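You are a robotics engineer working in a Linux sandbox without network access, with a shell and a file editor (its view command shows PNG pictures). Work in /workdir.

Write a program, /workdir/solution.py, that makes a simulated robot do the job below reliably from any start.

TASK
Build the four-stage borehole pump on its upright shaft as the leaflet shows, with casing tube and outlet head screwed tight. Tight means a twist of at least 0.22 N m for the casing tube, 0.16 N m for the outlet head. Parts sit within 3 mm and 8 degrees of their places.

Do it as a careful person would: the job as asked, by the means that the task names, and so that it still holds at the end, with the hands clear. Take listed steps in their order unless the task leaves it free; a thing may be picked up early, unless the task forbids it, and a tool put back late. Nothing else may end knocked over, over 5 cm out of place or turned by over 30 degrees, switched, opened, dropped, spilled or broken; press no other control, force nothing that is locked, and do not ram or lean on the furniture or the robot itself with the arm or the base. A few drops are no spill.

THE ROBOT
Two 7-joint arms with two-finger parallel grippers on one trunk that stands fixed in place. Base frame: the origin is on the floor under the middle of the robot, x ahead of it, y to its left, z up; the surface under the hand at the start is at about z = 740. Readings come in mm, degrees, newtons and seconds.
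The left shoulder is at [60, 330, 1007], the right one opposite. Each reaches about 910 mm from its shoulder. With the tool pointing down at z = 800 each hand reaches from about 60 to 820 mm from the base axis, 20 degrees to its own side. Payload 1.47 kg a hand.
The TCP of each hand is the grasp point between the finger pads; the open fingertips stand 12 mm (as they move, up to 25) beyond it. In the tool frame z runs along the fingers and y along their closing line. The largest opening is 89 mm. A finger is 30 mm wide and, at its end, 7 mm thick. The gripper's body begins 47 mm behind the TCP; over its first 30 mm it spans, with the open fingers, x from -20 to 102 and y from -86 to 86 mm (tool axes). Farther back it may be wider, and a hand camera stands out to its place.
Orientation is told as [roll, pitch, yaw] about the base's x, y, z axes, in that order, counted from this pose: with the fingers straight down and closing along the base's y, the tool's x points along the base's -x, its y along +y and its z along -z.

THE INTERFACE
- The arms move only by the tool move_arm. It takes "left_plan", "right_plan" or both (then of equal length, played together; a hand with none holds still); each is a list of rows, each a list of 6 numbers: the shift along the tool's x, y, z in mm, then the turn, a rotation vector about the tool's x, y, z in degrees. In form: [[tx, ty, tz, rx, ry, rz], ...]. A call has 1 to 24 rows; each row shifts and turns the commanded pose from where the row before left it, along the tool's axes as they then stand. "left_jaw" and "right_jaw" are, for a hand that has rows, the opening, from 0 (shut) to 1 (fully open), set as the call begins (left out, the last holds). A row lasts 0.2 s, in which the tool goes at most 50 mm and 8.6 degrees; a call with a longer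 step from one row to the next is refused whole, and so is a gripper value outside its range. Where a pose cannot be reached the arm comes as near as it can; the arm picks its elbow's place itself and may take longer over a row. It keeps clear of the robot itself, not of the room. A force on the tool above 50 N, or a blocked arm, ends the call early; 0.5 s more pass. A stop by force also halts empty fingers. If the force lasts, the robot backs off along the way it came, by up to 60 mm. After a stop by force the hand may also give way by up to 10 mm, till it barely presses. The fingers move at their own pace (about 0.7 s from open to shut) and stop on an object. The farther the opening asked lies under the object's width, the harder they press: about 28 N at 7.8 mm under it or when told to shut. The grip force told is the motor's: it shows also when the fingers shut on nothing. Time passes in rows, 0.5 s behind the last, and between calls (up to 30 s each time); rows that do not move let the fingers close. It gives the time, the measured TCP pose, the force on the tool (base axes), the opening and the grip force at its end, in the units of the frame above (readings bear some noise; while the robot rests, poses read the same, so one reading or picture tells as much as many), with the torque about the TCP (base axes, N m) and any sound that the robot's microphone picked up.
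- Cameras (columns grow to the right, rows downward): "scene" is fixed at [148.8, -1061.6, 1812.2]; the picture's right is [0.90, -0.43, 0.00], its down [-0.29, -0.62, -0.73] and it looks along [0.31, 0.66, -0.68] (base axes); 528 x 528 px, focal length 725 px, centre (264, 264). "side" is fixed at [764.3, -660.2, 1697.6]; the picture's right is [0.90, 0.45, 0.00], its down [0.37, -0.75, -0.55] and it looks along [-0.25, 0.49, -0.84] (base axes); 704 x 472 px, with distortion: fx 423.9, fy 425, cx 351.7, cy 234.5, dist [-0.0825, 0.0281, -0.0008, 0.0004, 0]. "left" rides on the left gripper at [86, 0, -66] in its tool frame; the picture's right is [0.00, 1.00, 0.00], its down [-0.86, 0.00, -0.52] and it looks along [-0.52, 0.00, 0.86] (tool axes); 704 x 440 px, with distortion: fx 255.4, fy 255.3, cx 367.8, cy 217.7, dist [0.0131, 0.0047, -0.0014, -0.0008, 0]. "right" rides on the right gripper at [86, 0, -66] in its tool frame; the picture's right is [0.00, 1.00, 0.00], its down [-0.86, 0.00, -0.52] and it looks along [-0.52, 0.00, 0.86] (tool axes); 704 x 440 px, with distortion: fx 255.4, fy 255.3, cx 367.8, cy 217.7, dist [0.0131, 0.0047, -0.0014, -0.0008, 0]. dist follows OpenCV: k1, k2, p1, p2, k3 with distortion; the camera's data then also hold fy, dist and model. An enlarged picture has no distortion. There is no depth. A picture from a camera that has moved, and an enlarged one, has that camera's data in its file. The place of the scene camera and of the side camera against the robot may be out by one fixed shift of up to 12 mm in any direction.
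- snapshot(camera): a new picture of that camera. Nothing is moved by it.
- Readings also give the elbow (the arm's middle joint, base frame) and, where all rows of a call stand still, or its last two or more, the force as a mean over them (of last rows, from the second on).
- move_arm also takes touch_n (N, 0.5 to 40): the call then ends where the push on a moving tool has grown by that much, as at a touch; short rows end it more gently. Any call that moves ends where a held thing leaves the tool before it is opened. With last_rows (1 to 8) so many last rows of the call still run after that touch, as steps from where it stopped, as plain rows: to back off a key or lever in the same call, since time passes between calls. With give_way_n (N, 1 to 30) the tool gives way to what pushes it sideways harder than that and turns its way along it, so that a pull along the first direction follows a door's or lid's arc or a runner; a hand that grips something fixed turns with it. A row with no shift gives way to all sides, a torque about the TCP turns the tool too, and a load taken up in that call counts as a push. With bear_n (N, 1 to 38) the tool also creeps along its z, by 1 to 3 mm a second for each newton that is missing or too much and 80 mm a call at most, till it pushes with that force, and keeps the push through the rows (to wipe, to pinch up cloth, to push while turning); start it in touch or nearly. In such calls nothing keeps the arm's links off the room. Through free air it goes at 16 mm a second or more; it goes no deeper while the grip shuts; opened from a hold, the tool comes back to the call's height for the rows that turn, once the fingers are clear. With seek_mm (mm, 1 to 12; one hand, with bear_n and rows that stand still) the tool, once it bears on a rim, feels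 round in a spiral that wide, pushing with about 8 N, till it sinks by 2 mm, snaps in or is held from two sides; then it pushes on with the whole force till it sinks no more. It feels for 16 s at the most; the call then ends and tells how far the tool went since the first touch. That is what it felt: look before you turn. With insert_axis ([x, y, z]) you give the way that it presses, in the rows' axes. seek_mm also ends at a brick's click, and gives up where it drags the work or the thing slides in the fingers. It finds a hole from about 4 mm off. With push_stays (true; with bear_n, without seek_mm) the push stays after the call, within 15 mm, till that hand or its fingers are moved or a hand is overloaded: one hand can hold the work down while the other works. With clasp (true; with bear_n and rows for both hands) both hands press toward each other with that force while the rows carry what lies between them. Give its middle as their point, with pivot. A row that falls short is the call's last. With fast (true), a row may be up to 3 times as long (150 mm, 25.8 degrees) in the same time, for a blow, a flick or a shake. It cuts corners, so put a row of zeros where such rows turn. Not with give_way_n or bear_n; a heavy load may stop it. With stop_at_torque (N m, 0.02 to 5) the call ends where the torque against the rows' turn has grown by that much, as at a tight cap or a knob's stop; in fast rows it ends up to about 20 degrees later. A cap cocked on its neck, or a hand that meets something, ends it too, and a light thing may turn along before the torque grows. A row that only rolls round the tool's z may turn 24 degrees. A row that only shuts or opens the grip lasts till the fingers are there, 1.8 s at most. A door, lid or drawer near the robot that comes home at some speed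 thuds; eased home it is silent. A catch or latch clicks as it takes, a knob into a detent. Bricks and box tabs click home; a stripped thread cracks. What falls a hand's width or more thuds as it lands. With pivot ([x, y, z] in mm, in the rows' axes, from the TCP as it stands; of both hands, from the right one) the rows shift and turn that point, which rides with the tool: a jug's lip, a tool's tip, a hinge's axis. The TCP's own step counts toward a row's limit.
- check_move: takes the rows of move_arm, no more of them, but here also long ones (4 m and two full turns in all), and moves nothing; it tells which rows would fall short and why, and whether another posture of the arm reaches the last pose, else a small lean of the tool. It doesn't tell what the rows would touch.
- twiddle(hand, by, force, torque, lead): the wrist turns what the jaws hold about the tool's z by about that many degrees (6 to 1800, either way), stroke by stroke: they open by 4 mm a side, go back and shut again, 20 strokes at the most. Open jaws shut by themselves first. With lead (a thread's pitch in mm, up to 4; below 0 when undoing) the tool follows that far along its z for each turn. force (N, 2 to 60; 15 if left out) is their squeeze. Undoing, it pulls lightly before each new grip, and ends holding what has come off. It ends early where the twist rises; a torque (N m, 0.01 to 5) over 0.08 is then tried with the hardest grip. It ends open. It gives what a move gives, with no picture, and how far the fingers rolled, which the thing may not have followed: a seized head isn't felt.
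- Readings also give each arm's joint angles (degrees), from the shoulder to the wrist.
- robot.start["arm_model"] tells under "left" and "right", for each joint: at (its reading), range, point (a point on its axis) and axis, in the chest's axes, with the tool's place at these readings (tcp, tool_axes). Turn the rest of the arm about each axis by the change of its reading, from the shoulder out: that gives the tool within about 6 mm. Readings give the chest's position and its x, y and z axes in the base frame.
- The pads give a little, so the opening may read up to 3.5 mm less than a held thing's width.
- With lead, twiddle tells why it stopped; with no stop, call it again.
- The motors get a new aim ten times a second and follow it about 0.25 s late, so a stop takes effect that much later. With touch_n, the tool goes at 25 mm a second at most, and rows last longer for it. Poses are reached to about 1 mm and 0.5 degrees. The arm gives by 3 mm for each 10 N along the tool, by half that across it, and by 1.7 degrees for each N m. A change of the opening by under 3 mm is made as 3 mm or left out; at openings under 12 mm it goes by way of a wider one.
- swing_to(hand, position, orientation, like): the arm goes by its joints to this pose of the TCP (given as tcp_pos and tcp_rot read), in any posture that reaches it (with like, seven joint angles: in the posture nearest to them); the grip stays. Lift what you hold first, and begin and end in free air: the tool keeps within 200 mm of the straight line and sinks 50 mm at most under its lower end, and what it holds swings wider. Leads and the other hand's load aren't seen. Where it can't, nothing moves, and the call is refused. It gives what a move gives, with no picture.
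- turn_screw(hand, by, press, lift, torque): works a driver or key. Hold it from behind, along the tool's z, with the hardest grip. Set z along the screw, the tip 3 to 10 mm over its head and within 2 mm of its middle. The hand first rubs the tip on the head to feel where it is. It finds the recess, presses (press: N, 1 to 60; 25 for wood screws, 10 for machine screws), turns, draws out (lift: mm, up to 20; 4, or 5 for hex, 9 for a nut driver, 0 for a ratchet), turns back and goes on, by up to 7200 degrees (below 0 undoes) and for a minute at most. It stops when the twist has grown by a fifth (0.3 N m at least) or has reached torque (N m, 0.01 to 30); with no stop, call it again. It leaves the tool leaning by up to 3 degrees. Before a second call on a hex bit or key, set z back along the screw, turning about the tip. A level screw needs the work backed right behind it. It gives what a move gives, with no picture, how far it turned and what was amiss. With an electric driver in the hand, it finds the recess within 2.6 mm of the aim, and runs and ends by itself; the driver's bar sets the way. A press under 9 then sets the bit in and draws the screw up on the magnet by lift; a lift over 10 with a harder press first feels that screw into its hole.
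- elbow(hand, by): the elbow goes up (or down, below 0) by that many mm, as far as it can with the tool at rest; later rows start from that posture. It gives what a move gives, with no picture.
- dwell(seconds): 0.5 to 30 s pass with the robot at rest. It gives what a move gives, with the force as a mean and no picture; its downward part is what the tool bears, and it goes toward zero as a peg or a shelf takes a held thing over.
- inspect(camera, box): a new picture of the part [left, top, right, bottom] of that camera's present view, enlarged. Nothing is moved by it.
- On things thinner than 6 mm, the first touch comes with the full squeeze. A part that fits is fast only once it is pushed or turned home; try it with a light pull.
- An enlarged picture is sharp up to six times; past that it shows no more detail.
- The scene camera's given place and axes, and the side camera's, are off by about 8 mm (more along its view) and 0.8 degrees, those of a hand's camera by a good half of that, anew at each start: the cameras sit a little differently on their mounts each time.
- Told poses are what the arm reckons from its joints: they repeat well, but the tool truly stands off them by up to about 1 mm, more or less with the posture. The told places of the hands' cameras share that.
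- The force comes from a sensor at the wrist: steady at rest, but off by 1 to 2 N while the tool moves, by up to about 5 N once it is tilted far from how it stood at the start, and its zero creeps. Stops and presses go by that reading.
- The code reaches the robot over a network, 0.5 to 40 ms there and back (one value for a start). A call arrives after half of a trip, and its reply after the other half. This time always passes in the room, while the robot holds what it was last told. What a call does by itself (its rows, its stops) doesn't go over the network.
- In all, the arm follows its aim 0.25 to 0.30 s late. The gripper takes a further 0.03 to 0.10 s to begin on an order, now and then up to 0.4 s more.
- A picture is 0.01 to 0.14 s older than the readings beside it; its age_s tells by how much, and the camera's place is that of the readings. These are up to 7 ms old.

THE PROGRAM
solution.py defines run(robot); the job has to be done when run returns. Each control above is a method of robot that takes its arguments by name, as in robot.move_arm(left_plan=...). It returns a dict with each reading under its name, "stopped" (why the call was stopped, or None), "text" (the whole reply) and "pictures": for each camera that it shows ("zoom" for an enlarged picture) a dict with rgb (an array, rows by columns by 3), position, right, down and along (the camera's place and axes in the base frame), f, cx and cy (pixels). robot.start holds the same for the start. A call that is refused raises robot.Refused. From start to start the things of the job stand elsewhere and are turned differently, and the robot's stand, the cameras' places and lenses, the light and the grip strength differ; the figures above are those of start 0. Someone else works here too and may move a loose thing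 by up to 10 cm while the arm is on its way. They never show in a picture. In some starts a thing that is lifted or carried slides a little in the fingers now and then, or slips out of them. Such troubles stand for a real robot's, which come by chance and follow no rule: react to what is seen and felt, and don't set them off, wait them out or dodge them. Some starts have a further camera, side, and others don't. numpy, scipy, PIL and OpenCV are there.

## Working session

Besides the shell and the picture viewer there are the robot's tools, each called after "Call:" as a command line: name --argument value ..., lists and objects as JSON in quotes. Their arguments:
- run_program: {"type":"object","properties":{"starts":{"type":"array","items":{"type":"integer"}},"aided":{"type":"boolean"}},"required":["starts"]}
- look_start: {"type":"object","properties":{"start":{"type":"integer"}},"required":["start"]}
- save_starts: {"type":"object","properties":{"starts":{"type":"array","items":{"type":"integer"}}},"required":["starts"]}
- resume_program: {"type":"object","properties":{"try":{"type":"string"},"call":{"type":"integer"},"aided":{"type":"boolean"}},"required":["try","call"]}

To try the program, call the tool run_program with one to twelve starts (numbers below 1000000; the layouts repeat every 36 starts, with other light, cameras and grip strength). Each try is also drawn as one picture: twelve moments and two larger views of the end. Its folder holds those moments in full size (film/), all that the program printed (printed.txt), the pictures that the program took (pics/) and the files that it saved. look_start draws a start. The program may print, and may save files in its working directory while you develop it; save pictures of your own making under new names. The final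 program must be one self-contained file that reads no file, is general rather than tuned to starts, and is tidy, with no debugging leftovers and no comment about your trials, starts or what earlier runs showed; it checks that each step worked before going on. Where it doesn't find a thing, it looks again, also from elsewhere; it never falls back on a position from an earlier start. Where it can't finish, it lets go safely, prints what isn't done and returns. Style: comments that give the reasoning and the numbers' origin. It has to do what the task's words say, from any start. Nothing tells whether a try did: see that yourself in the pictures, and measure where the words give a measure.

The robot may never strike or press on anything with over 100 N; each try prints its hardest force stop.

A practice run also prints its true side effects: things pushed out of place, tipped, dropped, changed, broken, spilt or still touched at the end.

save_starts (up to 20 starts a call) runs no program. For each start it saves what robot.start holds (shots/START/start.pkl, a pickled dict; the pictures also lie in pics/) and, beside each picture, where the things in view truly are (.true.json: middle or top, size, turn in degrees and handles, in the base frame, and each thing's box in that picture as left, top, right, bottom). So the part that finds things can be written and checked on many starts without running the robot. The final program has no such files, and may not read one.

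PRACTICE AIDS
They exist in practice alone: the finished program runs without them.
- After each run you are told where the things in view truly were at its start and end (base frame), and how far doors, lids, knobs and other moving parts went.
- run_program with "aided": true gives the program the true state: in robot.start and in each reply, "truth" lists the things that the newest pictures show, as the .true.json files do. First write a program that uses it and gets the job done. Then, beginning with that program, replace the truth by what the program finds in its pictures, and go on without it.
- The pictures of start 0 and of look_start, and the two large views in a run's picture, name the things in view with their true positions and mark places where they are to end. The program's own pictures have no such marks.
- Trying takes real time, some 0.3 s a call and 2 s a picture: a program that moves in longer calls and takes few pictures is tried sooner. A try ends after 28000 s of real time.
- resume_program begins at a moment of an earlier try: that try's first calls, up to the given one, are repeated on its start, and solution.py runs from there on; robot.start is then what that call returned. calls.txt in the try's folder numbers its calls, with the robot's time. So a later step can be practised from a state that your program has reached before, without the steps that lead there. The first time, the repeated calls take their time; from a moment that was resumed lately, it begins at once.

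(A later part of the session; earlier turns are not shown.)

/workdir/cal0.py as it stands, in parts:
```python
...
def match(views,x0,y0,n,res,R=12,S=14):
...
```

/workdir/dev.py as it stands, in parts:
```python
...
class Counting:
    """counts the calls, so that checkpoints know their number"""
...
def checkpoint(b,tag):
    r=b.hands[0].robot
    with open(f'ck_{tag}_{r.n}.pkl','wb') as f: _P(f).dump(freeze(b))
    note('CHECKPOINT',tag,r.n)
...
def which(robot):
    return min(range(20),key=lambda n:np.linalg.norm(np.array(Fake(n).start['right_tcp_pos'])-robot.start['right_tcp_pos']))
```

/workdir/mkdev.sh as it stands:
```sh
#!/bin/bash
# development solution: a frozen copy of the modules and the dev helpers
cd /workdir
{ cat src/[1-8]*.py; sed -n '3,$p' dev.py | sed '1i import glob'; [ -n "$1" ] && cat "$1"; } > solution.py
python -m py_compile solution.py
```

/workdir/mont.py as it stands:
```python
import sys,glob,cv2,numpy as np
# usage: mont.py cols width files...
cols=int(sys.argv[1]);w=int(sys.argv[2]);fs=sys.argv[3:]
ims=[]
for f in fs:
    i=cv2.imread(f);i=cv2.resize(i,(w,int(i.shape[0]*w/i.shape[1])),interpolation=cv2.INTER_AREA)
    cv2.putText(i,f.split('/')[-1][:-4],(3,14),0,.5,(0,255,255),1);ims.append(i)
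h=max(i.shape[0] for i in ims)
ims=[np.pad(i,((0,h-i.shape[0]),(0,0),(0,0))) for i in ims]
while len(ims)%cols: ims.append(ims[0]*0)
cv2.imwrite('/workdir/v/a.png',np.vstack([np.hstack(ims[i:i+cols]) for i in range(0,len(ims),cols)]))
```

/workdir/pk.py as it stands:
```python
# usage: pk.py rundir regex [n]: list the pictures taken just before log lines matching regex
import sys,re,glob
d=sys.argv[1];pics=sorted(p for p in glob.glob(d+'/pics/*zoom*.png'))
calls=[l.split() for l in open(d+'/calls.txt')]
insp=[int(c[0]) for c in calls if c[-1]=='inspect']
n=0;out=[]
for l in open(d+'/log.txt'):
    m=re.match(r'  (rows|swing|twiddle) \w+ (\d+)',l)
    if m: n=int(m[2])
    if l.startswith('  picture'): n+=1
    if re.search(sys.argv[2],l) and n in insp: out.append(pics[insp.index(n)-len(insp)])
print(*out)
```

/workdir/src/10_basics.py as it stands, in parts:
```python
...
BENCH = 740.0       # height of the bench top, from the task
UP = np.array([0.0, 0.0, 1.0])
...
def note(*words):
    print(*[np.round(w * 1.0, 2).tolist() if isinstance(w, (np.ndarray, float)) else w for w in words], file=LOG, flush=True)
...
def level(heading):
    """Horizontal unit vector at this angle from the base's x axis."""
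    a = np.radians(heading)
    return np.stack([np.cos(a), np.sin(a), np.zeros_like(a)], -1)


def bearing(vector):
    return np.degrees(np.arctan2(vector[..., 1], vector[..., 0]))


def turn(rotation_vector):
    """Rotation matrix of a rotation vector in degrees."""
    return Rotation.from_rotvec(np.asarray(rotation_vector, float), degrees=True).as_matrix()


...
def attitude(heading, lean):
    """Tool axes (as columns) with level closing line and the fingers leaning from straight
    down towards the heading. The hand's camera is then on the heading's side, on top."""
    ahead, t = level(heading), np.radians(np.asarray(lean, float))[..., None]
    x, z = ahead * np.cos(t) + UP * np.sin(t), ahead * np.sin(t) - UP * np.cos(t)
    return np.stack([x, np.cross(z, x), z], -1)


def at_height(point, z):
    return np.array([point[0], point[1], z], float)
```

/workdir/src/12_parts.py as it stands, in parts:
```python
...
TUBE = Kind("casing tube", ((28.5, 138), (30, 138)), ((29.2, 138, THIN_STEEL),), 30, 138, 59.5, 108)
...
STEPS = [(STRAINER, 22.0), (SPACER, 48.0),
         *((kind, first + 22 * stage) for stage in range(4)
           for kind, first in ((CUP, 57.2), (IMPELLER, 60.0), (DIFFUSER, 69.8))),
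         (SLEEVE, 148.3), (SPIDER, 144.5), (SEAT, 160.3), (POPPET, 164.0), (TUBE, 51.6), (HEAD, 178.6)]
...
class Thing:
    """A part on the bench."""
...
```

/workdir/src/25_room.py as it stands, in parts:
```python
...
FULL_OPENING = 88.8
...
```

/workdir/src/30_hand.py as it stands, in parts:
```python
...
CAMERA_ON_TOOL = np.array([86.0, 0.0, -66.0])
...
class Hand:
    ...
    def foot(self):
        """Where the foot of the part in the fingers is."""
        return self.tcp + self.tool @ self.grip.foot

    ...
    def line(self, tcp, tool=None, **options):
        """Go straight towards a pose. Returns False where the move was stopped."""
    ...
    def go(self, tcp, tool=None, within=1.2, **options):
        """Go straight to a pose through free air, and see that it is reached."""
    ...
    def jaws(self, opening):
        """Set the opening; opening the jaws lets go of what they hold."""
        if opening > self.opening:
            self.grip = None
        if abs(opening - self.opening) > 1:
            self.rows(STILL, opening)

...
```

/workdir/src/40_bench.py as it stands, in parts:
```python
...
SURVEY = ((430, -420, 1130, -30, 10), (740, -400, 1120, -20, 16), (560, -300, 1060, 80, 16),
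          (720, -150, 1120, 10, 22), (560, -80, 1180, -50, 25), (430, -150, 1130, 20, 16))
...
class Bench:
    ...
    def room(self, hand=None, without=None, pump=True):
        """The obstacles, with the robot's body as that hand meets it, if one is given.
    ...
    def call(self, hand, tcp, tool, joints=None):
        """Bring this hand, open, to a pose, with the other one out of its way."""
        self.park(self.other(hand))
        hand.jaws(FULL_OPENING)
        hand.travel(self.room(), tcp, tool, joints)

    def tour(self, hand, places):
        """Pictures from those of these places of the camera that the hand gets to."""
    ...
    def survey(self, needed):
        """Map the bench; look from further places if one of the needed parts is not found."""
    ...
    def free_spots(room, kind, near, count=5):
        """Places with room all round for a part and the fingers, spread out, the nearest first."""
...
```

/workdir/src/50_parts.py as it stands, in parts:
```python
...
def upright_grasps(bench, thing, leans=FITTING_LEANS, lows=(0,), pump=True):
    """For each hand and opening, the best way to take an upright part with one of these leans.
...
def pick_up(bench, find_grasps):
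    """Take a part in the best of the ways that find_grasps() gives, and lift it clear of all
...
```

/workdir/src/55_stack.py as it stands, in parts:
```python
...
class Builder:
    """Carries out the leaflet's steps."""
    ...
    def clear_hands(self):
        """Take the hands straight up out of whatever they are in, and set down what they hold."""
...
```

```bash
cd /workdir; a=($(ls runs/040_start7/pics/*zoom.png)); b=($(ls runs/040_start2/pics/*zoom.png)); python mont.py 3 640 ${a[0]} ${a[1]} ${a[3]} ${a[4]} ${a[5]} ${a[7]} ${b[0]} ${b[1]} ${b[3]} ${b[4]} ${b[5]} ${b[7]}
```

```text
(no output)
```

View /workdir/v/a.png

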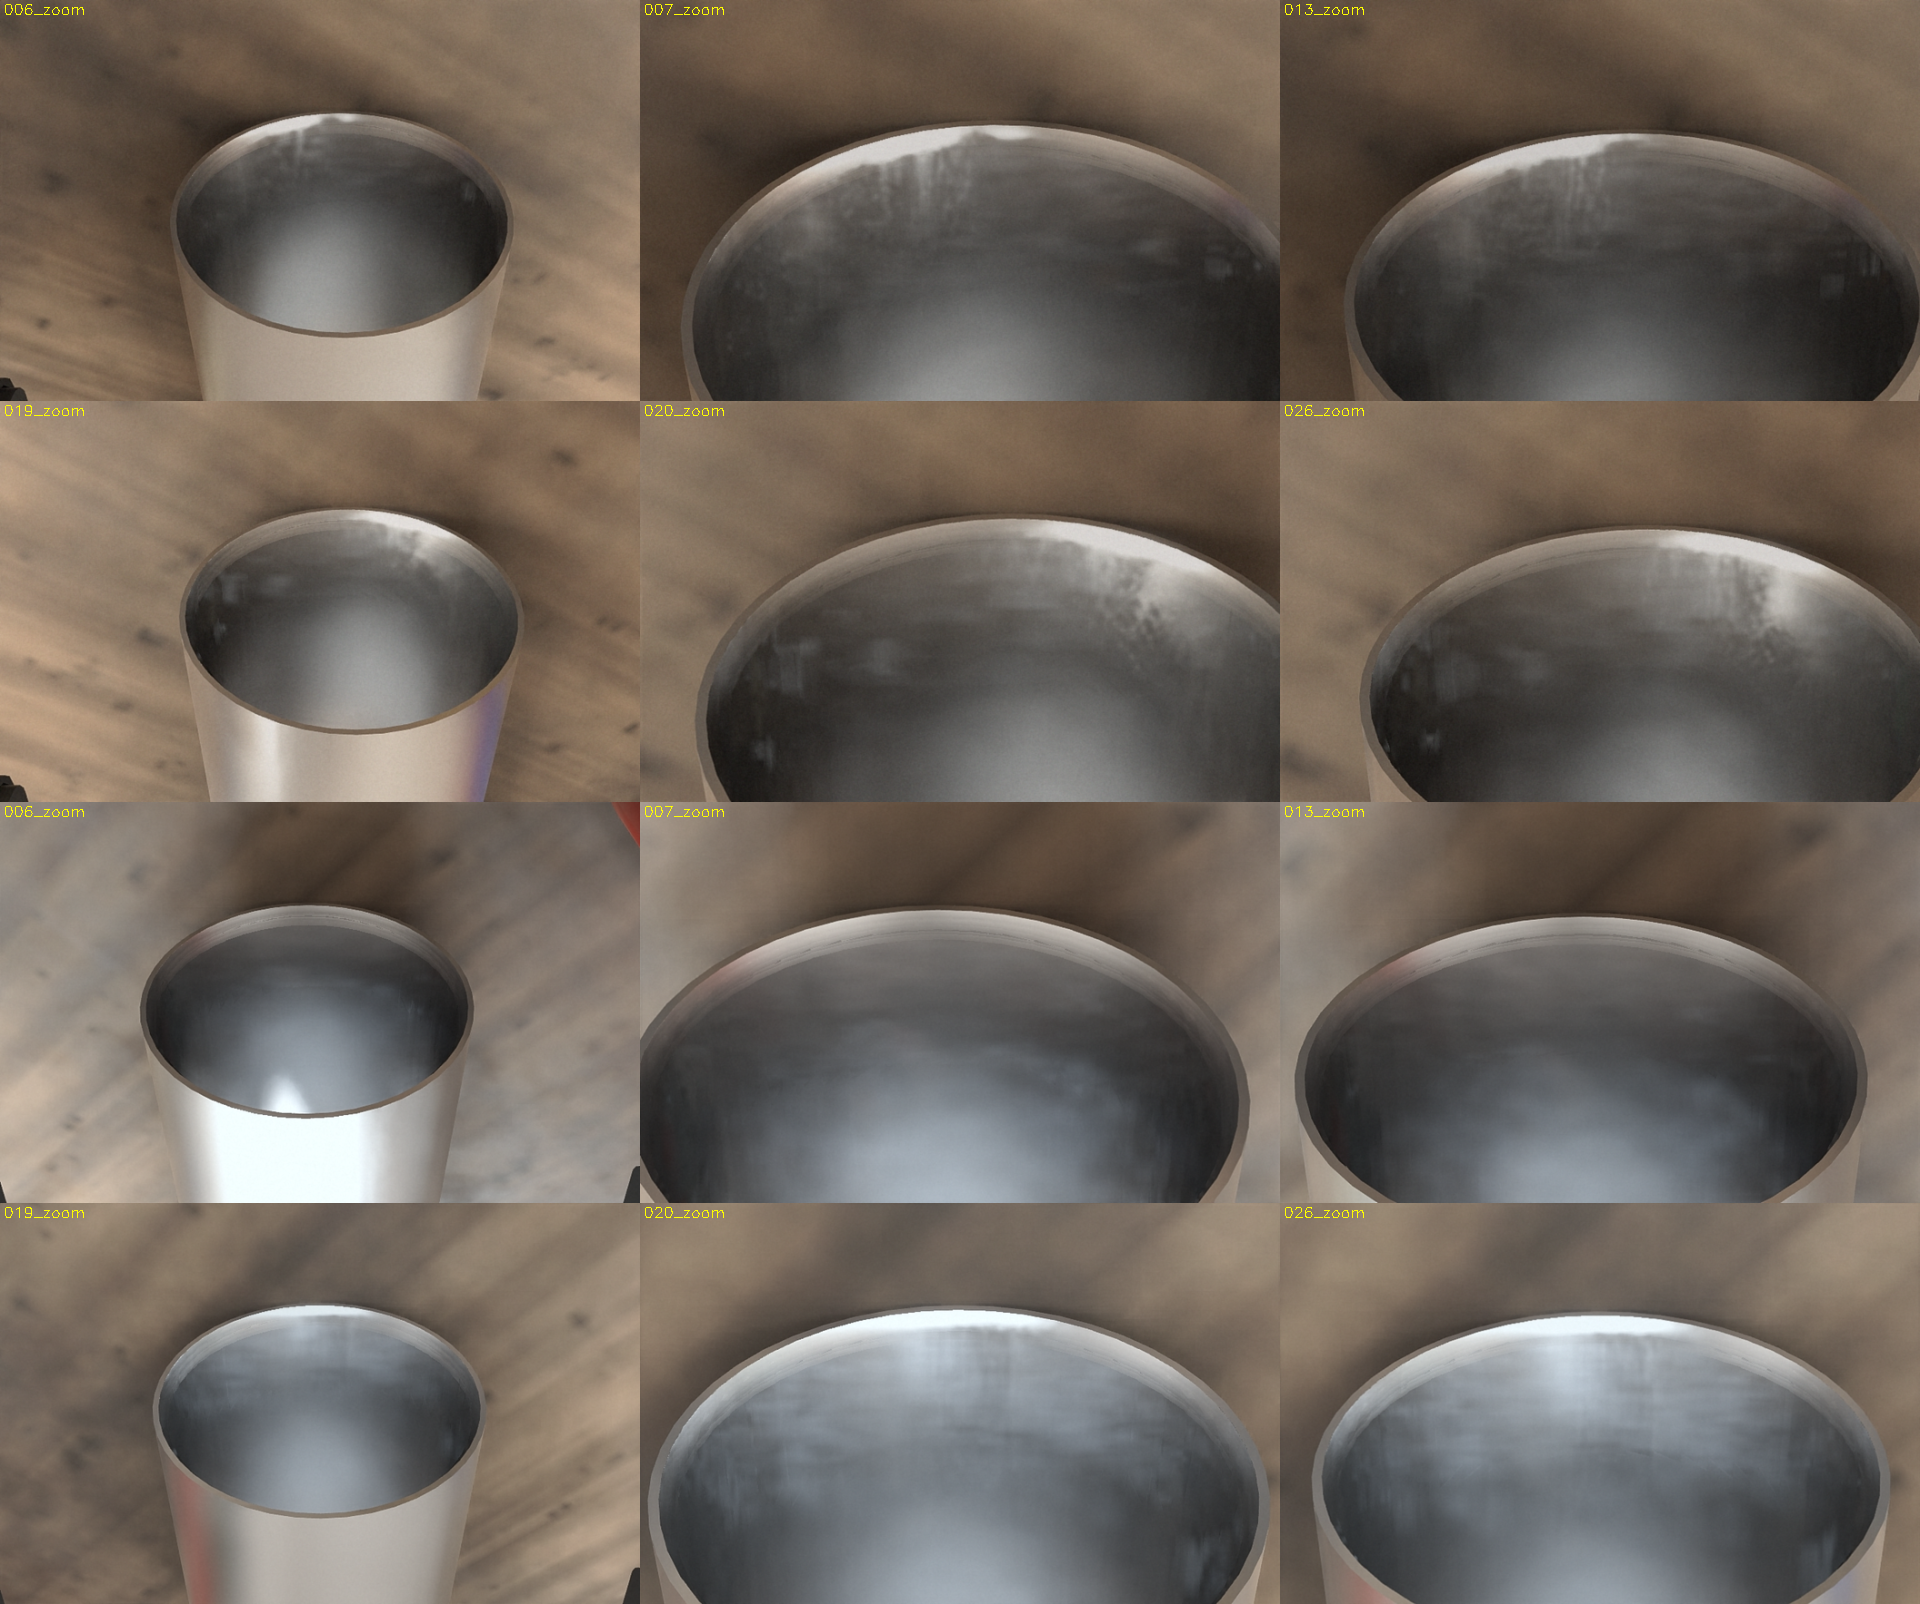

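```bash
cd /workdir; grep -B6 -A3 'LOST' runs/031_start4/log.txt | cut -c1-260; grep -B5 'LOST' runs/030_start1/log.txt | cut -c1-260; python mont.py 3 600 $(python pk.py runs/031_start4 '^  located' | tr ' ' '\n' | tail -3)
```

```text
  rows left 310 467.4 1 {'left_jaw': 0.0} tcp [798.9, 303.8, 770.7] err [-0.23, -0.33, 0.24] j [26, 61, -26, 72, -32, 36, 94] F [1.3, -0.3, -0.4] w 54.0  
  shut 54.0
  rows left 311 469.0 5 {} tcp [798.3, 303.8, 952.7] err [-0.83, -0.33, -0.76] j [27, 45, -24, 71, -29, 50, 80] F [0.9, -0.6, -1.1] w 54.0  
  carry -40.0 1.48
  rows left 312 470.9 11 {} tcp [675.8, 161.9, 952.1] err [159.27, 182.98, 3.4] j [46, 23, -25, 104, -46, 41, 92] F [0.9, -0.6, -0.7] w 0.0 stopped in row 5 (left hand): the held thing left the tool; the commanded pose is now the measured one 
  EVENT 470.9 [675.8, 161.9, 952.1] stopped in row 5 (left hand): the held thing left the tool; the commanded pose is now the measured one ['heard: thud']
LOST left [675.8, 161.9, 952.1] 0.0
SETBACK fit the valve seat it slipped out of the fingers
  rows right 313 471.6 1 {'right_jaw': 1.0} tcp [379.6, -450.2, 1099.8] err [-0.4, -0.2, -0.2] j [-20, -39, 0, 133, 0, 71, -1] F [-0.3, 0.1, 0.0] w 88.8  
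  rows left 314 472.5 1 {'left_jaw': 0.11261261261261261} tcp [675.8, 162.3, 951.7] err [0.0, 0.4, -0.4] j [46, 23, -25, 104, -46, 41, 92] F [0.7, -0.4, -0.7] w 10.0  
  located [-0.44, 0.54, 0.0] 0.94 True
  rows left 203 321.1 1 {'left_jaw': 0.0} tcp [693.1, -19.6, 770.5] err [0.1, -0.34, 0.04] j [5, 60, 23, 72, 35, 43, -100] F [0.2, -0.4, 0.5] w 53.6  
  shut 53.6
  rows left 204 322.4 5 {} tcp [692.8, -19.2, 912.8] err [-0.2, 0.06, -34.66] j [4, 47, 23, 72, 32, 53, -90] F [0.0, -0.6, 0.3] w 0.0 stopped in row 5 (left hand): the held thing left the tool; the commanded pose is now the measured one 
  EVENT 322.4 stopped in row 5 (left hand): the held thing left the tool; the commanded pose is now the measured one 
LOST left [692.8, -19.2, 912.8] 0.0 left_elbow: [305.0, 292.0, 1172.1]
```

View /workdir/v/a.png

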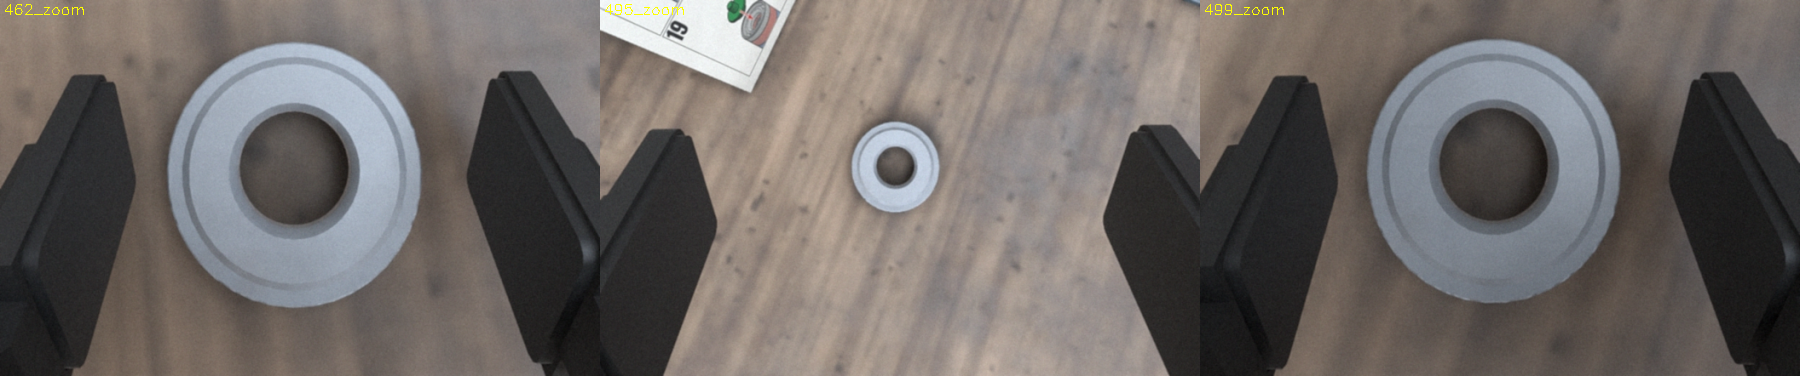

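```bash
cd /workdir; cat > e3.py <<'E'

def run(robot):
    n=which(robot)
    robot=Counting(robot)
    b=Builder(robot);bench=b.bench
    needed=[k for k,_ in STEPS]
    bench.survey(needed)
    rng=np.random.default_rng(n)
    todo=[t for t in bench.things if t.kind is not TUBE]
    out=[]
    for t in todo:
        try:
            h=pick_up(bench,lambda:upright_grasps(bench,t))
            k=t.kind
            spot=bench.free_spots(bench.room(h),k,t.foot,3)[rng.integers(2)]
            d=level(rng.uniform(0,360))
            foot0=h.foot();off=h.tcp-foot0
            h.go(at_height(spot,foot0[2])-60*d+off,within=5)
            ax=level(rng.uniform(0,360))
            tilt=rng.choice([0,0,10,25])
            h.go(h.aim[0],turn(tilt*ax)@h.aim[1],within=8)
            h.grip=None
            h.line(h.aim[0]+120*d,turn(rng.uniform(-20,20)*UP)@h.aim[1],opening=k.width+6)
            h.jaws(FULL_OPENING)
            r=robot.dwell(seconds=2)
            tool=attitude(bearing(h.tool[:,1])+90,31)
            bench.call(h,spot+330*UP-tool@CAMERA_ON_TOOL,tool)
            r=robot.inspect(camera=h.name,box=[200,60,520,300])
            name=lambda x:x['name'].split()[-1]
            T=[x for x in r['truth'] if name(x)==k.name.split()[-1] and not any(np.linalg.norm(np.array(x['centre'][:2])-o.foot[:2])<4 for o in bench.things)]
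            T=min(T,key=lambda x:np.linalg.norm(np.array(x['centre'][:2])-spot[:2]),default=None)
            note('DROP',k.name,tilt,robot.n,spot,T and (T['centre'],T['tilt'],T['yaw']))
            bench.things.append(Thing(k,at_height(T['centre'] if T else spot,BENCH)))
        except (Setback,robot.Refused) as e:
            note('SKIP',t.kind.name,e)
            try: b.clear_hands()
            except Setback: pass
    for h in b.hands:
        bench.tour(h,SURVEY)
    checkpoint(b,'end')
E
./mkdev.sh e3.py
```

```text
(no output)
```

Call:
run_program --starts '[0,5,6,11]' --aided true

```text
start 0: the program ran to its end; ended at 611 s after 386 calls; force stops 0; side effects: none; picture: runs/041_start0/film.png
truly, at the start (base frame, mm): strainer ring middle [465.0, -4.0, 753.0], turned -54.0 degrees; thrust spacer middle [765.0, 145.0, 746.0], turned -2.0 degrees; stage cup middle [673.0, -111.0, 748.0], turned 96.0 degrees; stage impeller middle [682.0, -193.0, 750.0], turned 100.0 degrees; stage diffuser middle [410.0, -97.0, 746.0], turned 165.0 degrees; stage cup middle [636.0, 167.0, 748.0], turned -103.0 degrees; stage impeller middle [660.0, -33.0, 750.0], turned 37.0 degrees; stage diffuser middle [787.0, -406.0, 746.0], turned -4.0 degrees; stage cup middle [337.0, 139.0, 748.0], turned 57.0 degrees; stage impeller middle [500.0, -272.0, 750.0], turned 70.0 degrees; stage diffuser middle [770.0, -204.0, 746.0], turned 54.0 degrees; stage cup middle [665.0, 263.0, 748.0], turned -99.0 degrees; stage impeller middle [367.0, -234.0, 750.0], turned 150.0 degrees; stage diffuser middle [554.0, -164.0, 746.0], turned -37.0 degrees; bearing sleeve middle [457.0, 83.0, 745.0], turned -76.0 degrees; bearing spider middle [718.0, 349.0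, 749.0], turned -159.0 degrees
truly, at the end (base frame, mm): strainer ring middle [340.0, -353.0, 753.0], turned -54.0 degrees; thrust spacer middle [620.0, 72.0, 746.0], turned 19.0 degrees; stage cup middle [717.0, -276.0, 748.0], turned 93.0 degrees; stage impeller middle [419.0, -41.0, 750.0], turned 130.0 degrees; stage diffuser middle [332.0, -113.0, 746.0], turned 156.0 degrees; stage cup middle [580.0, 162.0, 748.0], turned -102.0 degrees; stage impeller middle [495.0, -259.0, 750.0], turned 43.0 degrees; stage diffuser middle [429.0, -439.0, 746.0], turned -4.0 degrees; stage cup middle [364.0, 343.0, 748.0], turned 63.0 degrees; stage impeller middle [441.0, 81.0, 750.0], turned 69.0 degrees; stage diffuser middle [481.0, 362.0, 746.0], turned 114.0 degrees; stage cup middle [665.0, 263.0, 748.0], turned -99.0 degrees; stage impeller middle [602.0, 358.0, 750.0], turned -116.0 degrees; stage diffuser middle [501.0, 307.0, 746.0], turned -33.0 degrees; bearing sleeve middle [502.0, 220.0, 745.0], turned -88.0 degrees; bearing spider middle [588.0, 549.0, 749.0], turned 146.0 degrees

start 5: the program ran to its end; ended at 530 s after 332 calls; force stops 0; side effects: none; picture: runs/041_start5/film.png
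truly, at the start (base frame, mm): strainer ring middle [685.0, 22.0, 753.0], turned -135.0 degrees; thrust spacer middle [485.0, 95.0, 746.0], turned -67.0 degrees; stage cup middle [651.0, 202.0, 748.0], turned -91.0 degrees; stage impeller middle [445.0, 148.0, 750.0], turned 14.0 degrees; stage diffuser middle [872.0, -261.0, 746.0], turned 178.0 degrees; stage cup middle [351.0, -19.0, 748.0], turned 121.0 degrees; stage impeller middle [461.0, 11.0, 750.0], turned 114.0 degrees; stage diffuser middle [737.0, -214.0, 746.0], turned -120.0 degrees; stage cup middle [682.0, 110.0, 748.0], turned 4.0 degrees; stage impeller middle [550.0, -49.0, 750.0], turned -153.0 degrees; stage diffuser middle [665.0, -69.0, 746.0], turned -101.0 degrees; stage cup middle [838.0, 336.0, 748.0], turned -172.0 degrees; stage impeller middle [375.0, 106.0, 750.0], turned 0.0 degrees; stage diffuser middle [435.0, -176.0, 746.0], turned -88.0 degrees; bearing sleeve middle [736.0, 310.0, 745.0], turned -156.0 degrees; bearing spider middle [469.0, 353.0, 749.0], turned -178.0 degrees
truly, at the end (base frame, mm): strainer ring middle [459.0, -299.0, 753.0], turned -135.0 degrees; thrust spacer middle [459.0, -79.0, 746.0], turned -91.0 degrees; stage cup middle [645.0, 170.0, 748.0], turned -97.0 degrees; stage impeller middle [445.0, 148.0, 750.0], turned 14.0 degrees; stage diffuser middle [393.0, 258.0, 746.0], turned 120.0 degrees; stage cup middle [352.0, -21.0, 748.0], turned 139.0 degrees; stage impeller middle [678.0, -146.0, 750.0], turned 111.0 degrees; stage diffuser middle [469.0, -453.0, 746.0], turned -120.0 degrees; stage cup middle [700.0, -301.0, 748.0], turned -1.0 degrees; stage impeller middle [513.0, -252.0, 750.0], turned -144.0 degrees; stage diffuser middle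 [608.0, -117.0, 746.0], turned -95.0 degrees; stage cup middle [695.0, 395.0, 748.0], turned -171.0 degrees; stage impeller middle [400.0, -159.0, 750.0], turned -120.0 degrees; stage diffuser middle [664.0, 329.0, 746.0], turned -96.0 degrees; bearing sleeve middle [807.0, 403.0, 745.0], turned -172.0 degrees; bearing spider middle [509.0, 325.0, 749.0], turned 77.0 degrees

start 6: the program crashed; ended at 582 s after 352 calls; force stops 0; side effects: bore cup2 is still touched; picture: runs/041_start6/film.png
truly, at the start (base frame, mm): strainer ring middle [646.0, 156.0, 753.0], turned 6.0 degrees; thrust spacer middle [470.0, -176.0, 746.0], turned 81.0 degrees; stage cup middle [668.0, 13.0, 748.0], turned 115.0 degrees; stage impeller middle [511.0, 132.0, 750.0], turned -152.0 degrees; stage diffuser middle [580.0, -295.0, 746.0], turned 27.0 degrees; stage cup middle [765.0, -135.0, 748.0], turned -17.0 degrees; stage impeller middle [760.0, -22.0, 750.0], turned -29.0 degrees; stage diffuser middle [782.0, -390.0, 746.0], turned -103.0 degrees; stage cup middle [462.0, 230.0, 748.0], turned 15.0 degrees; stage impeller middle [547.0, -161.0, 750.0], turned 162.0 degrees; stage diffuser middle [370.0, -182.0, 746.0], turned 152.0 degrees; stage cup middle [748.0, 299.0, 748.0], turned -57.0 degrees; stage impeller middle [447.0, -224.0, 750.0], turned 88.0 degrees; stage diffuser middle [688.0, -251.0, 746.0], turned -122.0 degrees; bearing sleeve middle [714.0, 104.0, 745.0], turned 19.0 degrees; bearing spider middle [623.0, 279.0, 749.0], turned -61.0 degrees
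truly, at the end (base frame, mm): strainer ring middle [640.0, 109.0, 753.0], turned 23.0 degrees; thrust spacer middle [420.0, -100.0, 746.0], turned 49.0 degrees; stage cup middle [661.0, 260.0, 748.0], turned 25.0 degrees; stage impeller middle [551.0, 128.0, 750.0], turned -149.0 degrees; stage diffuser middle [419.0, 60.0, 746.0], turned 57.0 degrees; stage cup middle [765.0, -135.0, 924.0], turned -17.0 degrees; stage impeller middle [512.0, -328.0, 750.0], turned -31.0 degrees; stage diffuser middle [322.0, 138.0, 746.0], turned -92.0 degrees; stage cup middle [376.0, 232.0, 748.0], turned 15.0 degrees; stage impeller middle [418.0, -201.0, 750.0], turned 162.0 degrees; stage diffuser middle [346.0, 307.0, 746.0], turned 149.0 degrees; stage cup middle [652.0, 380.0, 748.0], turned 133.0 degrees; stage impeller middle [458.0, -323.0, 750.0], turned 52.0 degrees; stage diffuser middle [596.0, -380.0, 746.0], turned -122.0 degrees; bearing sleeve middle [540.0, 320.0, 745.0], turned 49.0 degrees; bearing spider middle [546.0, 283.0, 767.0], turned -126.0 degrees
Traceback (most recent call last):
  File "solution.py", line 1588, in run
    spot=bench.free_spots(bench.room(h),k,t.foot,3)[rng.integers(2)]
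         ~~~~~~~~~~~~~~~~~~~~~~~~~~~~~~~~~~~~~~~~~~^^^^^^^^^^^^^^^^^
IndexError: index 1 is out of bounds for axis 0 with size 1

start 11: the program ran to its end; ended at 567 s after 383 calls; force stops 0; side effects: bore head is still touched; picture: runs/041_start11/film.png
truly, at the start (base frame, mm): strainer ring middle [465.0, 137.0, 753.0], turned -129.0 degrees; thrust spacer middle [590.0, 188.0, 746.0], turned 79.0 degrees; stage cup middle [499.0, 43.0, 748.0], turned 88.0 degrees; stage impeller middle [621.0, -187.0, 750.0], turned 53.0 degrees; stage diffuser middle [556.0, -106.0, 746.0], turned -84.0 degrees; stage cup middle [789.0, 357.0, 748.0], turned 111.0 degrees; stage impeller middle [674.0, -83.0, 750.0], turned 7.0 degrees; stage diffuser middle [487.0, -228.0, 746.0], turned -164.0 degrees; stage cup middle [499.0, 366.0, 748.0], turned 102.0 degrees; stage impeller middle [862.0, -216.0, 750.0], turned -164.0 degrees; stage diffuser middle [780.0, 98.0, 746.0], turned -12.0 degrees; stage cup middle [765.0, -57.0, 748.0], turned -46.0 degrees; stage impeller middle [724.0, -309.0, 750.0], turned -94.0 degrees; stage diffuser middle [763.0, -189.0, 746.0], turned -35.0 degrees; bearing sleeve middle [531.0, -35.0, 745.0], turned -135.0 degrees; bearing spider middle [781.0, 220.0, 749.0], turned -149.0 degrees
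truly, at the end (base frame, mm): strainer ring middle [376.0, 156.0, 753.0], turned -130.0 degrees; thrust spacer middle [651.0, 91.0, 754.0], turned 3.0 degrees; stage cup middle [639.0, -341.0, 748.0], turned 30.0 degrees; stage impeller middle [575.0, -274.0, 750.0], turned 53.0 degrees; stage diffuser middle [408.0, -326.0, 746.0], turned 166.0 degrees; stage cup middle [624.0, 456.0, 748.0], turned 132.0 degrees; stage impeller middle [509.0, -238.0, 750.0], turned 5.0 degrees; stage diffuser middle [422.0, -249.0, 746.0], turned -163.0 degrees; stage cup middle [475.0, 397.0, 748.0], turned 106.0 degrees; stage impeller middle [718.0, -163.0, 750.0], turned -173.0 degrees; stage diffuser middle [691.0, 225.0, 746.0], turned -141.0 degrees; stage cup middle [560.0, 237.0, 748.0], turned -48.0 degrees; stage impeller middle [735.0, -245.0, 750.0], turned -106.0 degrees; stage diffuser middle [482.0, -407.0, 746.0], turned 53.0 degrees; bearing sleeve middle [576.0, 165.0, 748.0], turned -15.0 degrees; bearing spider middle [365.0, 448.0, 749.0], turned -144.0 degrees
```

```bash
cd /workdir; cat runs/041_*/log.txt | grep -E '^(DROP|SKIP|LOST)' | sort -k2,3 -s | cut -c1-150
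```

```text
DROP bearing sleeve 0 127 [580.0, 80.0, 740.0] ([502.0, 220.0, 745.0], 0, -88.0)
DROP bearing sleeve 25 115 [500.0, 140.0, 740.0] ([576.0, 165.0, 748.0], 90, -15.0)
DROP bearing sleeve 0 92 [700.0, 300.0, 740.0] ([807.0, 403.0, 745.0], 0, -172.0)
SKIP bearing sleeve the arm does not reach
DROP bearing spider 25 270 [560.0, 460.0, 740.0] ([588.0, 549.0, 749.0], 0, 146.0)
DROP bearing spider 0 255 [420.0, 460.0, 740.0] ([365.0, 448.0, 749.0], 0, -144.0)
DROP bearing spider 10 228 [560.0, 340.0, 740.0] ([509.0, 325.0, 749.0], 180, 77.0)
DROP bearing spider 25 253 [620.0, 260.0, 740.0] ([546.0, 283.0, 767.0], 90, -126.0)
LOST left [345.4, -23.0, 948.0] 0.0
DROP outlet head 0 285 [620.0, -300.0, 740.0] None
SKIP outlet head the arm does not reach
DROP outlet head 0 242 [640.0, 320.0, 740.0] None
SKIP outlet head the arm does not reach
DROP poppet 0 268 [700.0, -360.0, 740.0] None
DROP poppet 10 193 [480.0, 200.0, 740.0] None
DROP poppet 10 192 [520.0, 240.0, 740.0] None
SKIP poppet the arm does not reach
DROP stage cup 25 302 [700.0, -180.0, 740.0] ([717.0, -276.0, 748.0], 0, 93.0)
SKIP stage cup the arm does not reach
SKIP stage cup the right hand finds no clear way
SKIP stage cup the arm does not reach
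DROP stage cup 0 209 [580.0, 280.0, 740.0] ([560.0, 237.0, 748.0], 0, -48.0)
DROP stage cup 0 239 [580.0, 460.0, 740.0] ([624.0, 456.0, 748.0], 180, 132.0)
SKIP stage cup the right hand finds no clear way
SKIP stage cup the arm does not reach
DROP stage cup 0 273 [700.0, -260.0, 740.0] ([700.0, -301.0, 748.0], 0, -1.0)
DROP stage cup 10 288 [700.0, 440.0, 740.0] ([695.0, 395.0, 748.0], 0, -171.0)
SKIP stage cup it slipped out of the fingers
SKIP stage cup it is not where it was
DROP stage cup 25 306 [700.0, 420.0, 740.0] ([652.0, 380.0, 748.0], 180, 133.0)
DROP stage cup 0 321 [440.0, 240.0, 740.0] ([376.0, 232.0, 748.0], 0, 15.0)
SKIP stage cup the arm does not reach
DROP stage diffuser 10 77 [400.0, -460.0, 740.0] ([429.0, -439.0, 746.0], 0, -4.0)
SKIP stage diffuser the arm does not reach
DROP stage diffuser 0 112 [540.0, 260.0, 740.0] ([501.0, 307.0, 746.0], 0, -33.0)
DROP stage diffuser 0 142 [400.0, -100.0, 740.0] ([332.0, -113.0, 746.0], 0, 156.0)
DROP stage diffuser 25 69 [460.0, -460.0, 740.0] ([482.0, -407.0, 746.0], 180, 53.0)
DROP stage diffuser 10 100 [640.0, 220.0, 740.0] ([691.0, 225.0, 746.0], 180, -141.0)
SKIP stage diffuser the left hand finds no clear way
DROP stage diffuser 25 150 [400.0, -240.0, 740.0] ([422.0, -249.0, 746.0], 0, -163.0)
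DROP stage diffuser 0 77 [420.0, -420.0, 740.0] ([469.0, -453.0, 746.0], 0, -120.0)
SKIP stage diffuser the arm does not reach
SKIP stage diffuser it is not where it was
SKIP stage diffuser the left hand finds no clear way
DROP stage diffuser 0 97 [580.0, -420.0, 740.0] ([596.0, -380.0, 746.0], 0, -122.0)
DROP stage diffuser 25 113 [400.0, 120.0, 740.0] ([322.0, 138.0, 746.0], 0, -92.0)
SKIP stage diffuser the arm does not reach
DROP stage diffuser 10 164 [400.0, 340.0, 740.0] ([346.0, 307.0, 746.0], 0, 149.0)
SKIP stage impeller the arm does not reach
SKIP stage impeller the arm does not reach
SKIP stage impeller the arm does not reach
DROP stage impeller 25 234 [520.0, -220.0, 740.0] ([495.0, -259.0, 750.0], 0, 43.0)
SKIP stage impeller the left hand finds no clear way
SKIP stage impeller it is not where it was
DROP stage impeller 25 224 [700.0, -300.0, 740.0] ([735.0, -245.0, 750.0], 0, -106.0)
DROP stage impeller 0 270 [700.0, -120.0, 740.0] ([718.0, -163.0, 750.0], 0, -173.0)
SKIP stage impeller the left hand finds no clear way
DROP stage impeller 0 178 [500.0, -180.0, 740.0] ([513.0, -252.0, 750.0], 0, -144.0)
SKIP stage impeller the arm does not reach
DROP stage impeller 0 258 [660.0, -220.0, 740.0] ([678.0, -146.0, 750.0], 0, 111.0)
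DROP stage impeller 0 179 [520.0, 120.0, 740.0] ([551.0, 128.0, 750.0], 0, -149.0)
SKIP stage impeller the arm does not reach
SKIP stage impeller the arm does not reach
DROP stage impeller 0 239 [460.0, -300.0, 740.0] ([458.0, -323.0, 750.0], 0, 52.0)
DROP strainer ring 0 62 [400.0, -340.0, 740.0] ([340.0, -353.0, 753.0], 0, -54.0)
DROP strainer ring 0 55 [460.0, 160.0, 740.0] ([376.0, 156.0, 753.0], 0, -130.0)
SKIP strainer ring the arm does not reach
DROP strainer ring 10 41 [620.0, 160.0, 740.0] ([640.0, 109.0, 753.0], 180, 23.0)
DROP thrust spacer 10 156 [580.0, 80.0, 740.0] ([620.0, 72.0, 746.0], 180, 19.0)
DROP thrust spacer 10 85 [600.0, 180.0, 740.0] ([651.0, 91.0, 754.0], 90, 3.0)
SKIP thrust spacer the arm does not reach
SKIP thrust spacer the arm does not reach
SKIP valve seat the arm does not reach
DROP valve seat 0 40 [680.0, 400.0, 740.0] None
DROP valve seat 25 62 [540.0, 460.0, 740.0] None
DROP valve seat 25 128 [680.0, -220.0, 740.0] None
```

```bash
cd /workdir; cat > dr.py <<'E'
import glob,re,sys
o=[]
for d in sorted(glob.glob('runs/041_*')):
    pics=sorted(glob.glob(d+'/pics/*zoom*.png'));insp=[int(l.split()[0]) for l in open(d+'/calls.txt') if l.split()[-1]=='inspect']
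    for l in open(d+'/log.txt'):
        m=re.match(r'DROP (\D+) \d+ (\d+) .*?\] (.*)',l)
        if m and (m[3]=='None' or '], 0,' not in m[3]): o.append(pics[insp.index(int(m[2]))-len(insp)]);print(o[-1],m[1],m[3],file=sys.stderr)
print(*o)
E
python mont.py 5 380 $(python dr.py); for d in runs/041_*; do grep -B1 'SKIP.*reach' $d/log.txt | grep rows | awk '{print $2,$5,$6,$7,$8,$9,$10,$11,$12,$13,$14,$15,$16,$17,$18,$19,$20,$21,$22}' | head -4; done
```

```text
right 2 {} tcp [657.2, 169.6, 946.8] err [56.25, -133.54, -0.8] j [55, 72, -23, 22, -20, 74, 76]
right 2 {} tcp [602.3, 125.6, 945.5] err [90.77, -193.87, -1.2] j [58, 70, -22, 22, -23, 93, 94]
left 2 {} tcp [682.7, -217.2, 955.7] err [-32.76, 87.74, 0.4] j [52, 72, -17, 23, -20, 58, 57]
left 2 {} tcp [626.4, -204.7, 956.2] err [-90.9, -41.67, 0.2] j [28, 70, 22, 23, 22, 74, -76]
right 2 {} tcp [421.0, 98.7, 970.5] err [41.94, -132.94, -0.5] j [64, 64, -9, 24, -23, 126, 132]
right 2 {} tcp [447.9, 255.7, 946.7] err [11.78, -66.48, -0.4] j [76, 69, -20, 26, -31, 93, 98]
right 2 {} tcp [559.5, 342.6, 957.2] err [60.87, -167.54, -1.7] j [44, 74, 19, 19, 14, 56, -51]
right 2 {} tcp [661.5, 301.0, 947.2] err [14.89, -49.54, -0.8] j [48, 72, -7, 26, 6, 37, 0]
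right 2 {} tcp [600.2, 208.8, 947.1] err [-38.88, -36.93, -0.8] j [62, 69, -25, 26, -20, 76, 81]
right 2 {} tcp [499.4, 276.5, 956.7] err [-18.33, -26.48, 0.7] j [49, 66, -25, 26, -122, -52, 131]
right 2 {} tcp [712.7, 136.1, 947.9] err [-21.03, -110.07, 0.6] j [47, 70, -15, 23, -22, 67, 65]
left 2 {} tcp [446.0, -209.9, 947.1] err [23.38, 41.6, -1.0] j [71, 68, -16, 22, -24, 103, 105]
right 2 {} tcp [500.7, 117.7, 947.3] err [45.95, -267.25, -0.1] j [57, 69, 26, 26, 112, -84, -94]
left 2 {} tcp [542.1, -285.6, 956.1] err [-36.92, 28.81, -0.1] j [37, 71, 20, 21, 23, 74, -75]runs/041_start0/pics/186_zoom.png thrust spacer ([620.0, 72.0, 746.0], 180, 19.0)
runs/041_start0/pics/326_zoom.png outlet head None
runs/041_start11/pics/050_zoom.png valve seat None
runs/041_start11/pics/086_zoom.png stage diffuser ([482.0, -407.0, 746.0], 180, 53.0)
runs/041_start11/pics/105_zoom.png thrust spacer ([651.0, 91.0, 754.0], 90, 3.0)
runs/041_start11/pics/122_zoom.png stage diffuser ([691.0, 225.0, 746.0], 180, -141.0)
runs/041_start11/pics/140_zoom.png bearing sleeve ([576.0, 165.0, 748.0], 90, -15.0)
runs/041_start11/pics/238_zoom.png poppet None
runs/041_start11/pics/288_zoom.png stage cup ([624.0, 456.0, 748.0], 180, 132.0)
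runs/041_start5/pics/078_zoom.png valve seat None
runs/041_start5/pics/226_zoom.png poppet None
runs/041_start5/pics/265_zoom.png bearing spider ([509.0, 325.0, 749.0], 180, 77.0)
runs/041_start5/pics/280_zoom.png outlet head None
runs/041_start6/pics/051_zoom.png strainer ring ([640.0, 109.0, 753.0], 180, 23.0)
runs/041_start6/pics/154_zoom.png valve seat None
runs/041_start6/pics/291_zoom.png bearing spider ([546.0, 283.0, 767.0], 90, -126.0)
runs/041_start6/pics/307_zoom.png poppet None
runs/041_start6/pics/347_zoom.png stage cup ([652.0, 380.0, 748.0], 180, 133.0)
```

View /workdir/v/a.png

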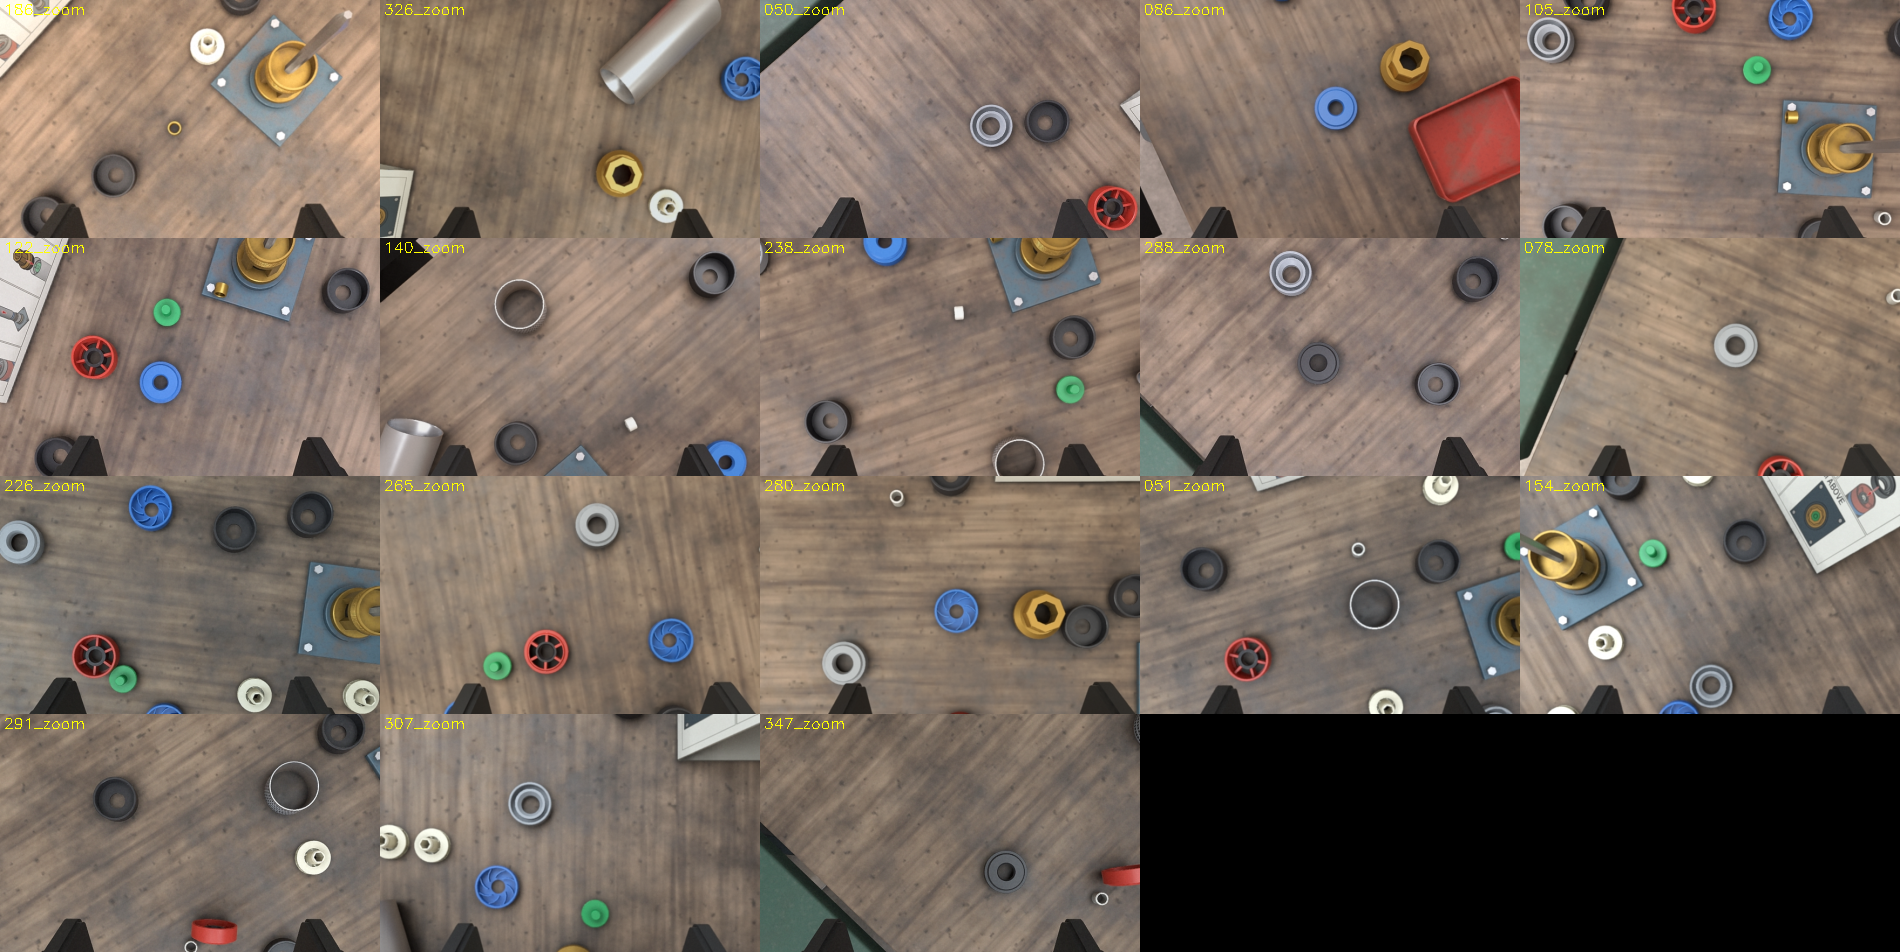

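```bash
cd /workdir; grep -v picture runs/031_start3/log.txt | sed -n '/TAKE casing/,/SETBACK/p' | head -22 | cut -c1-200; python mont.py 4 470 $(python pk.py runs/031_start3 '^  located' | tr ' ' '\n' | tail -9 | head -3) $(python pk.py runs/031_start9 '^  located' | tr ' ' '\n' | tail -7 | head -1)
```

```text
TAKE casing tube [583.64, -292.68, 740.0] right heading 46.82 lean 45.0 79.5 4.16
  swing left 421 634.4 0.37 tcp [379.5, 450.6, 1100.0] err [-0.5, 0.6, 0.0] j [-21, -39, 0, 133, 0, 71, -1] F [-0.4, -0.3, 0.8] w 88.8  
  swing right 422 637.1 1.92 tcp [554.0, -325.3, 979.0] err [0.47, -0.53, 0.0] j [-18, -8, 7, 134, 61, 45, -101] F [0.2, -0.1, 0.6] w 88.3  
  located [-0.44, 0.15, 0.0] 0.74 True
  rows right 424 638.5 4 {'right_jaw': 0.8952702702702703} tcp [553.1, -324.4, 848.4] err [0.01, 0.22, -0.6] j [-16, 8, 7, 137, 81, 36, -126] F [0.6, -0.2, 0.7] w 79.7  
  rows right 425 642.1 2 {'touch_n': 6.0} tcp [553.5, -325.3, 774.3] err [0.41, -0.68, 0.3] j [-16, 21, 7, 133, 93, 34, -142] F [0.7, -0.5, 0.6] w 79.7  
  located [0.35, 0.3, 0.0] 0.6 True
  rows right 427 643.8 1 {'right_jaw': 0.0} tcp [553.2, -325.3, 774.1] err [0.11, -0.68, 0.1] j [-16, 21, 7, 133, 93, 34, -142] F [0.7, -0.5, 0.4] w 59.6  
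  shut 59.6
  rows right 428 645.5 6 {} tcp [552.9, -325.1, 979.1] err [-0.19, -0.48, 0.1] j [-17, -8, 5, 135, 61, 44, -100] F [0.7, -0.7, -2.2] w 59.6  
SET DOWN casing tube 0.86 [560.0, -300.0, 740.0] 90.0
  rows right 429 648.9 12 {} tcp [562.7, -298.0, 944.7] err [-0.11, -0.99, 0.83] j [7, 42, 13, 66, -30, 114, -28] F [0.0, 0.5, -2.3] w 59.6  
  rows right 430 650.5 1 {} tcp [562.9, -295.8, 905.2] err [0.09, 1.21, 1.33] j [5, 44, 16, 69, -30, 109, -25] F [0.7, 0.2, -2.4] w 59.6  
  rows right 431 653.4 2 {'touch_n': 6.0} tcp [562.8, -296.3, 856.8] err [-0.01, 0.71, 14.93] j [5, 47, 15, 72, -30, 104, -23] F [0.4, 0.0, -2.8] w 59.6 TOUCH 
  stood [0.15, 1.1, 2.91]
  rows right 432 655.1 1 {'right_jaw': 1.0} tcp [561.8, -297.0, 855.5] err [-1.0, -0.7, -1.3] j [5, 46, 15, 73, -30, 104, -23] F [0.3, -0.2, 0.2] w 88.8  
  rows right 433 656.2 3 {} tcp [563.0, -297.6, 943.3] err [0.2, -1.3, -0.57] j [6, 42, 15, 66, -30, 114, -28] F [0.7, 0.0, 0.2] w 88.8  
TAKE casing tube [560.15, -298.9, 740.0] right heading -45.0 lean 44.0 75.5 1.57
  swing right 434 659.4 1.05 tcp [555.5, -294.8, 1078.4] err [-0.49, -0.06, -0.35] j [22, -12, -3, 124, -49, 57, 87] F [0.9, 0.2, 0.2] w 88.8  
  located [0.37, 4.81, 0.0] 0.16 False
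SETBACK fit the casing tube it is not where it was
TAKE casing tube [586.89, -273.04, 740.0] right heading 45.49 lean -12.0 79.5 5.82
```

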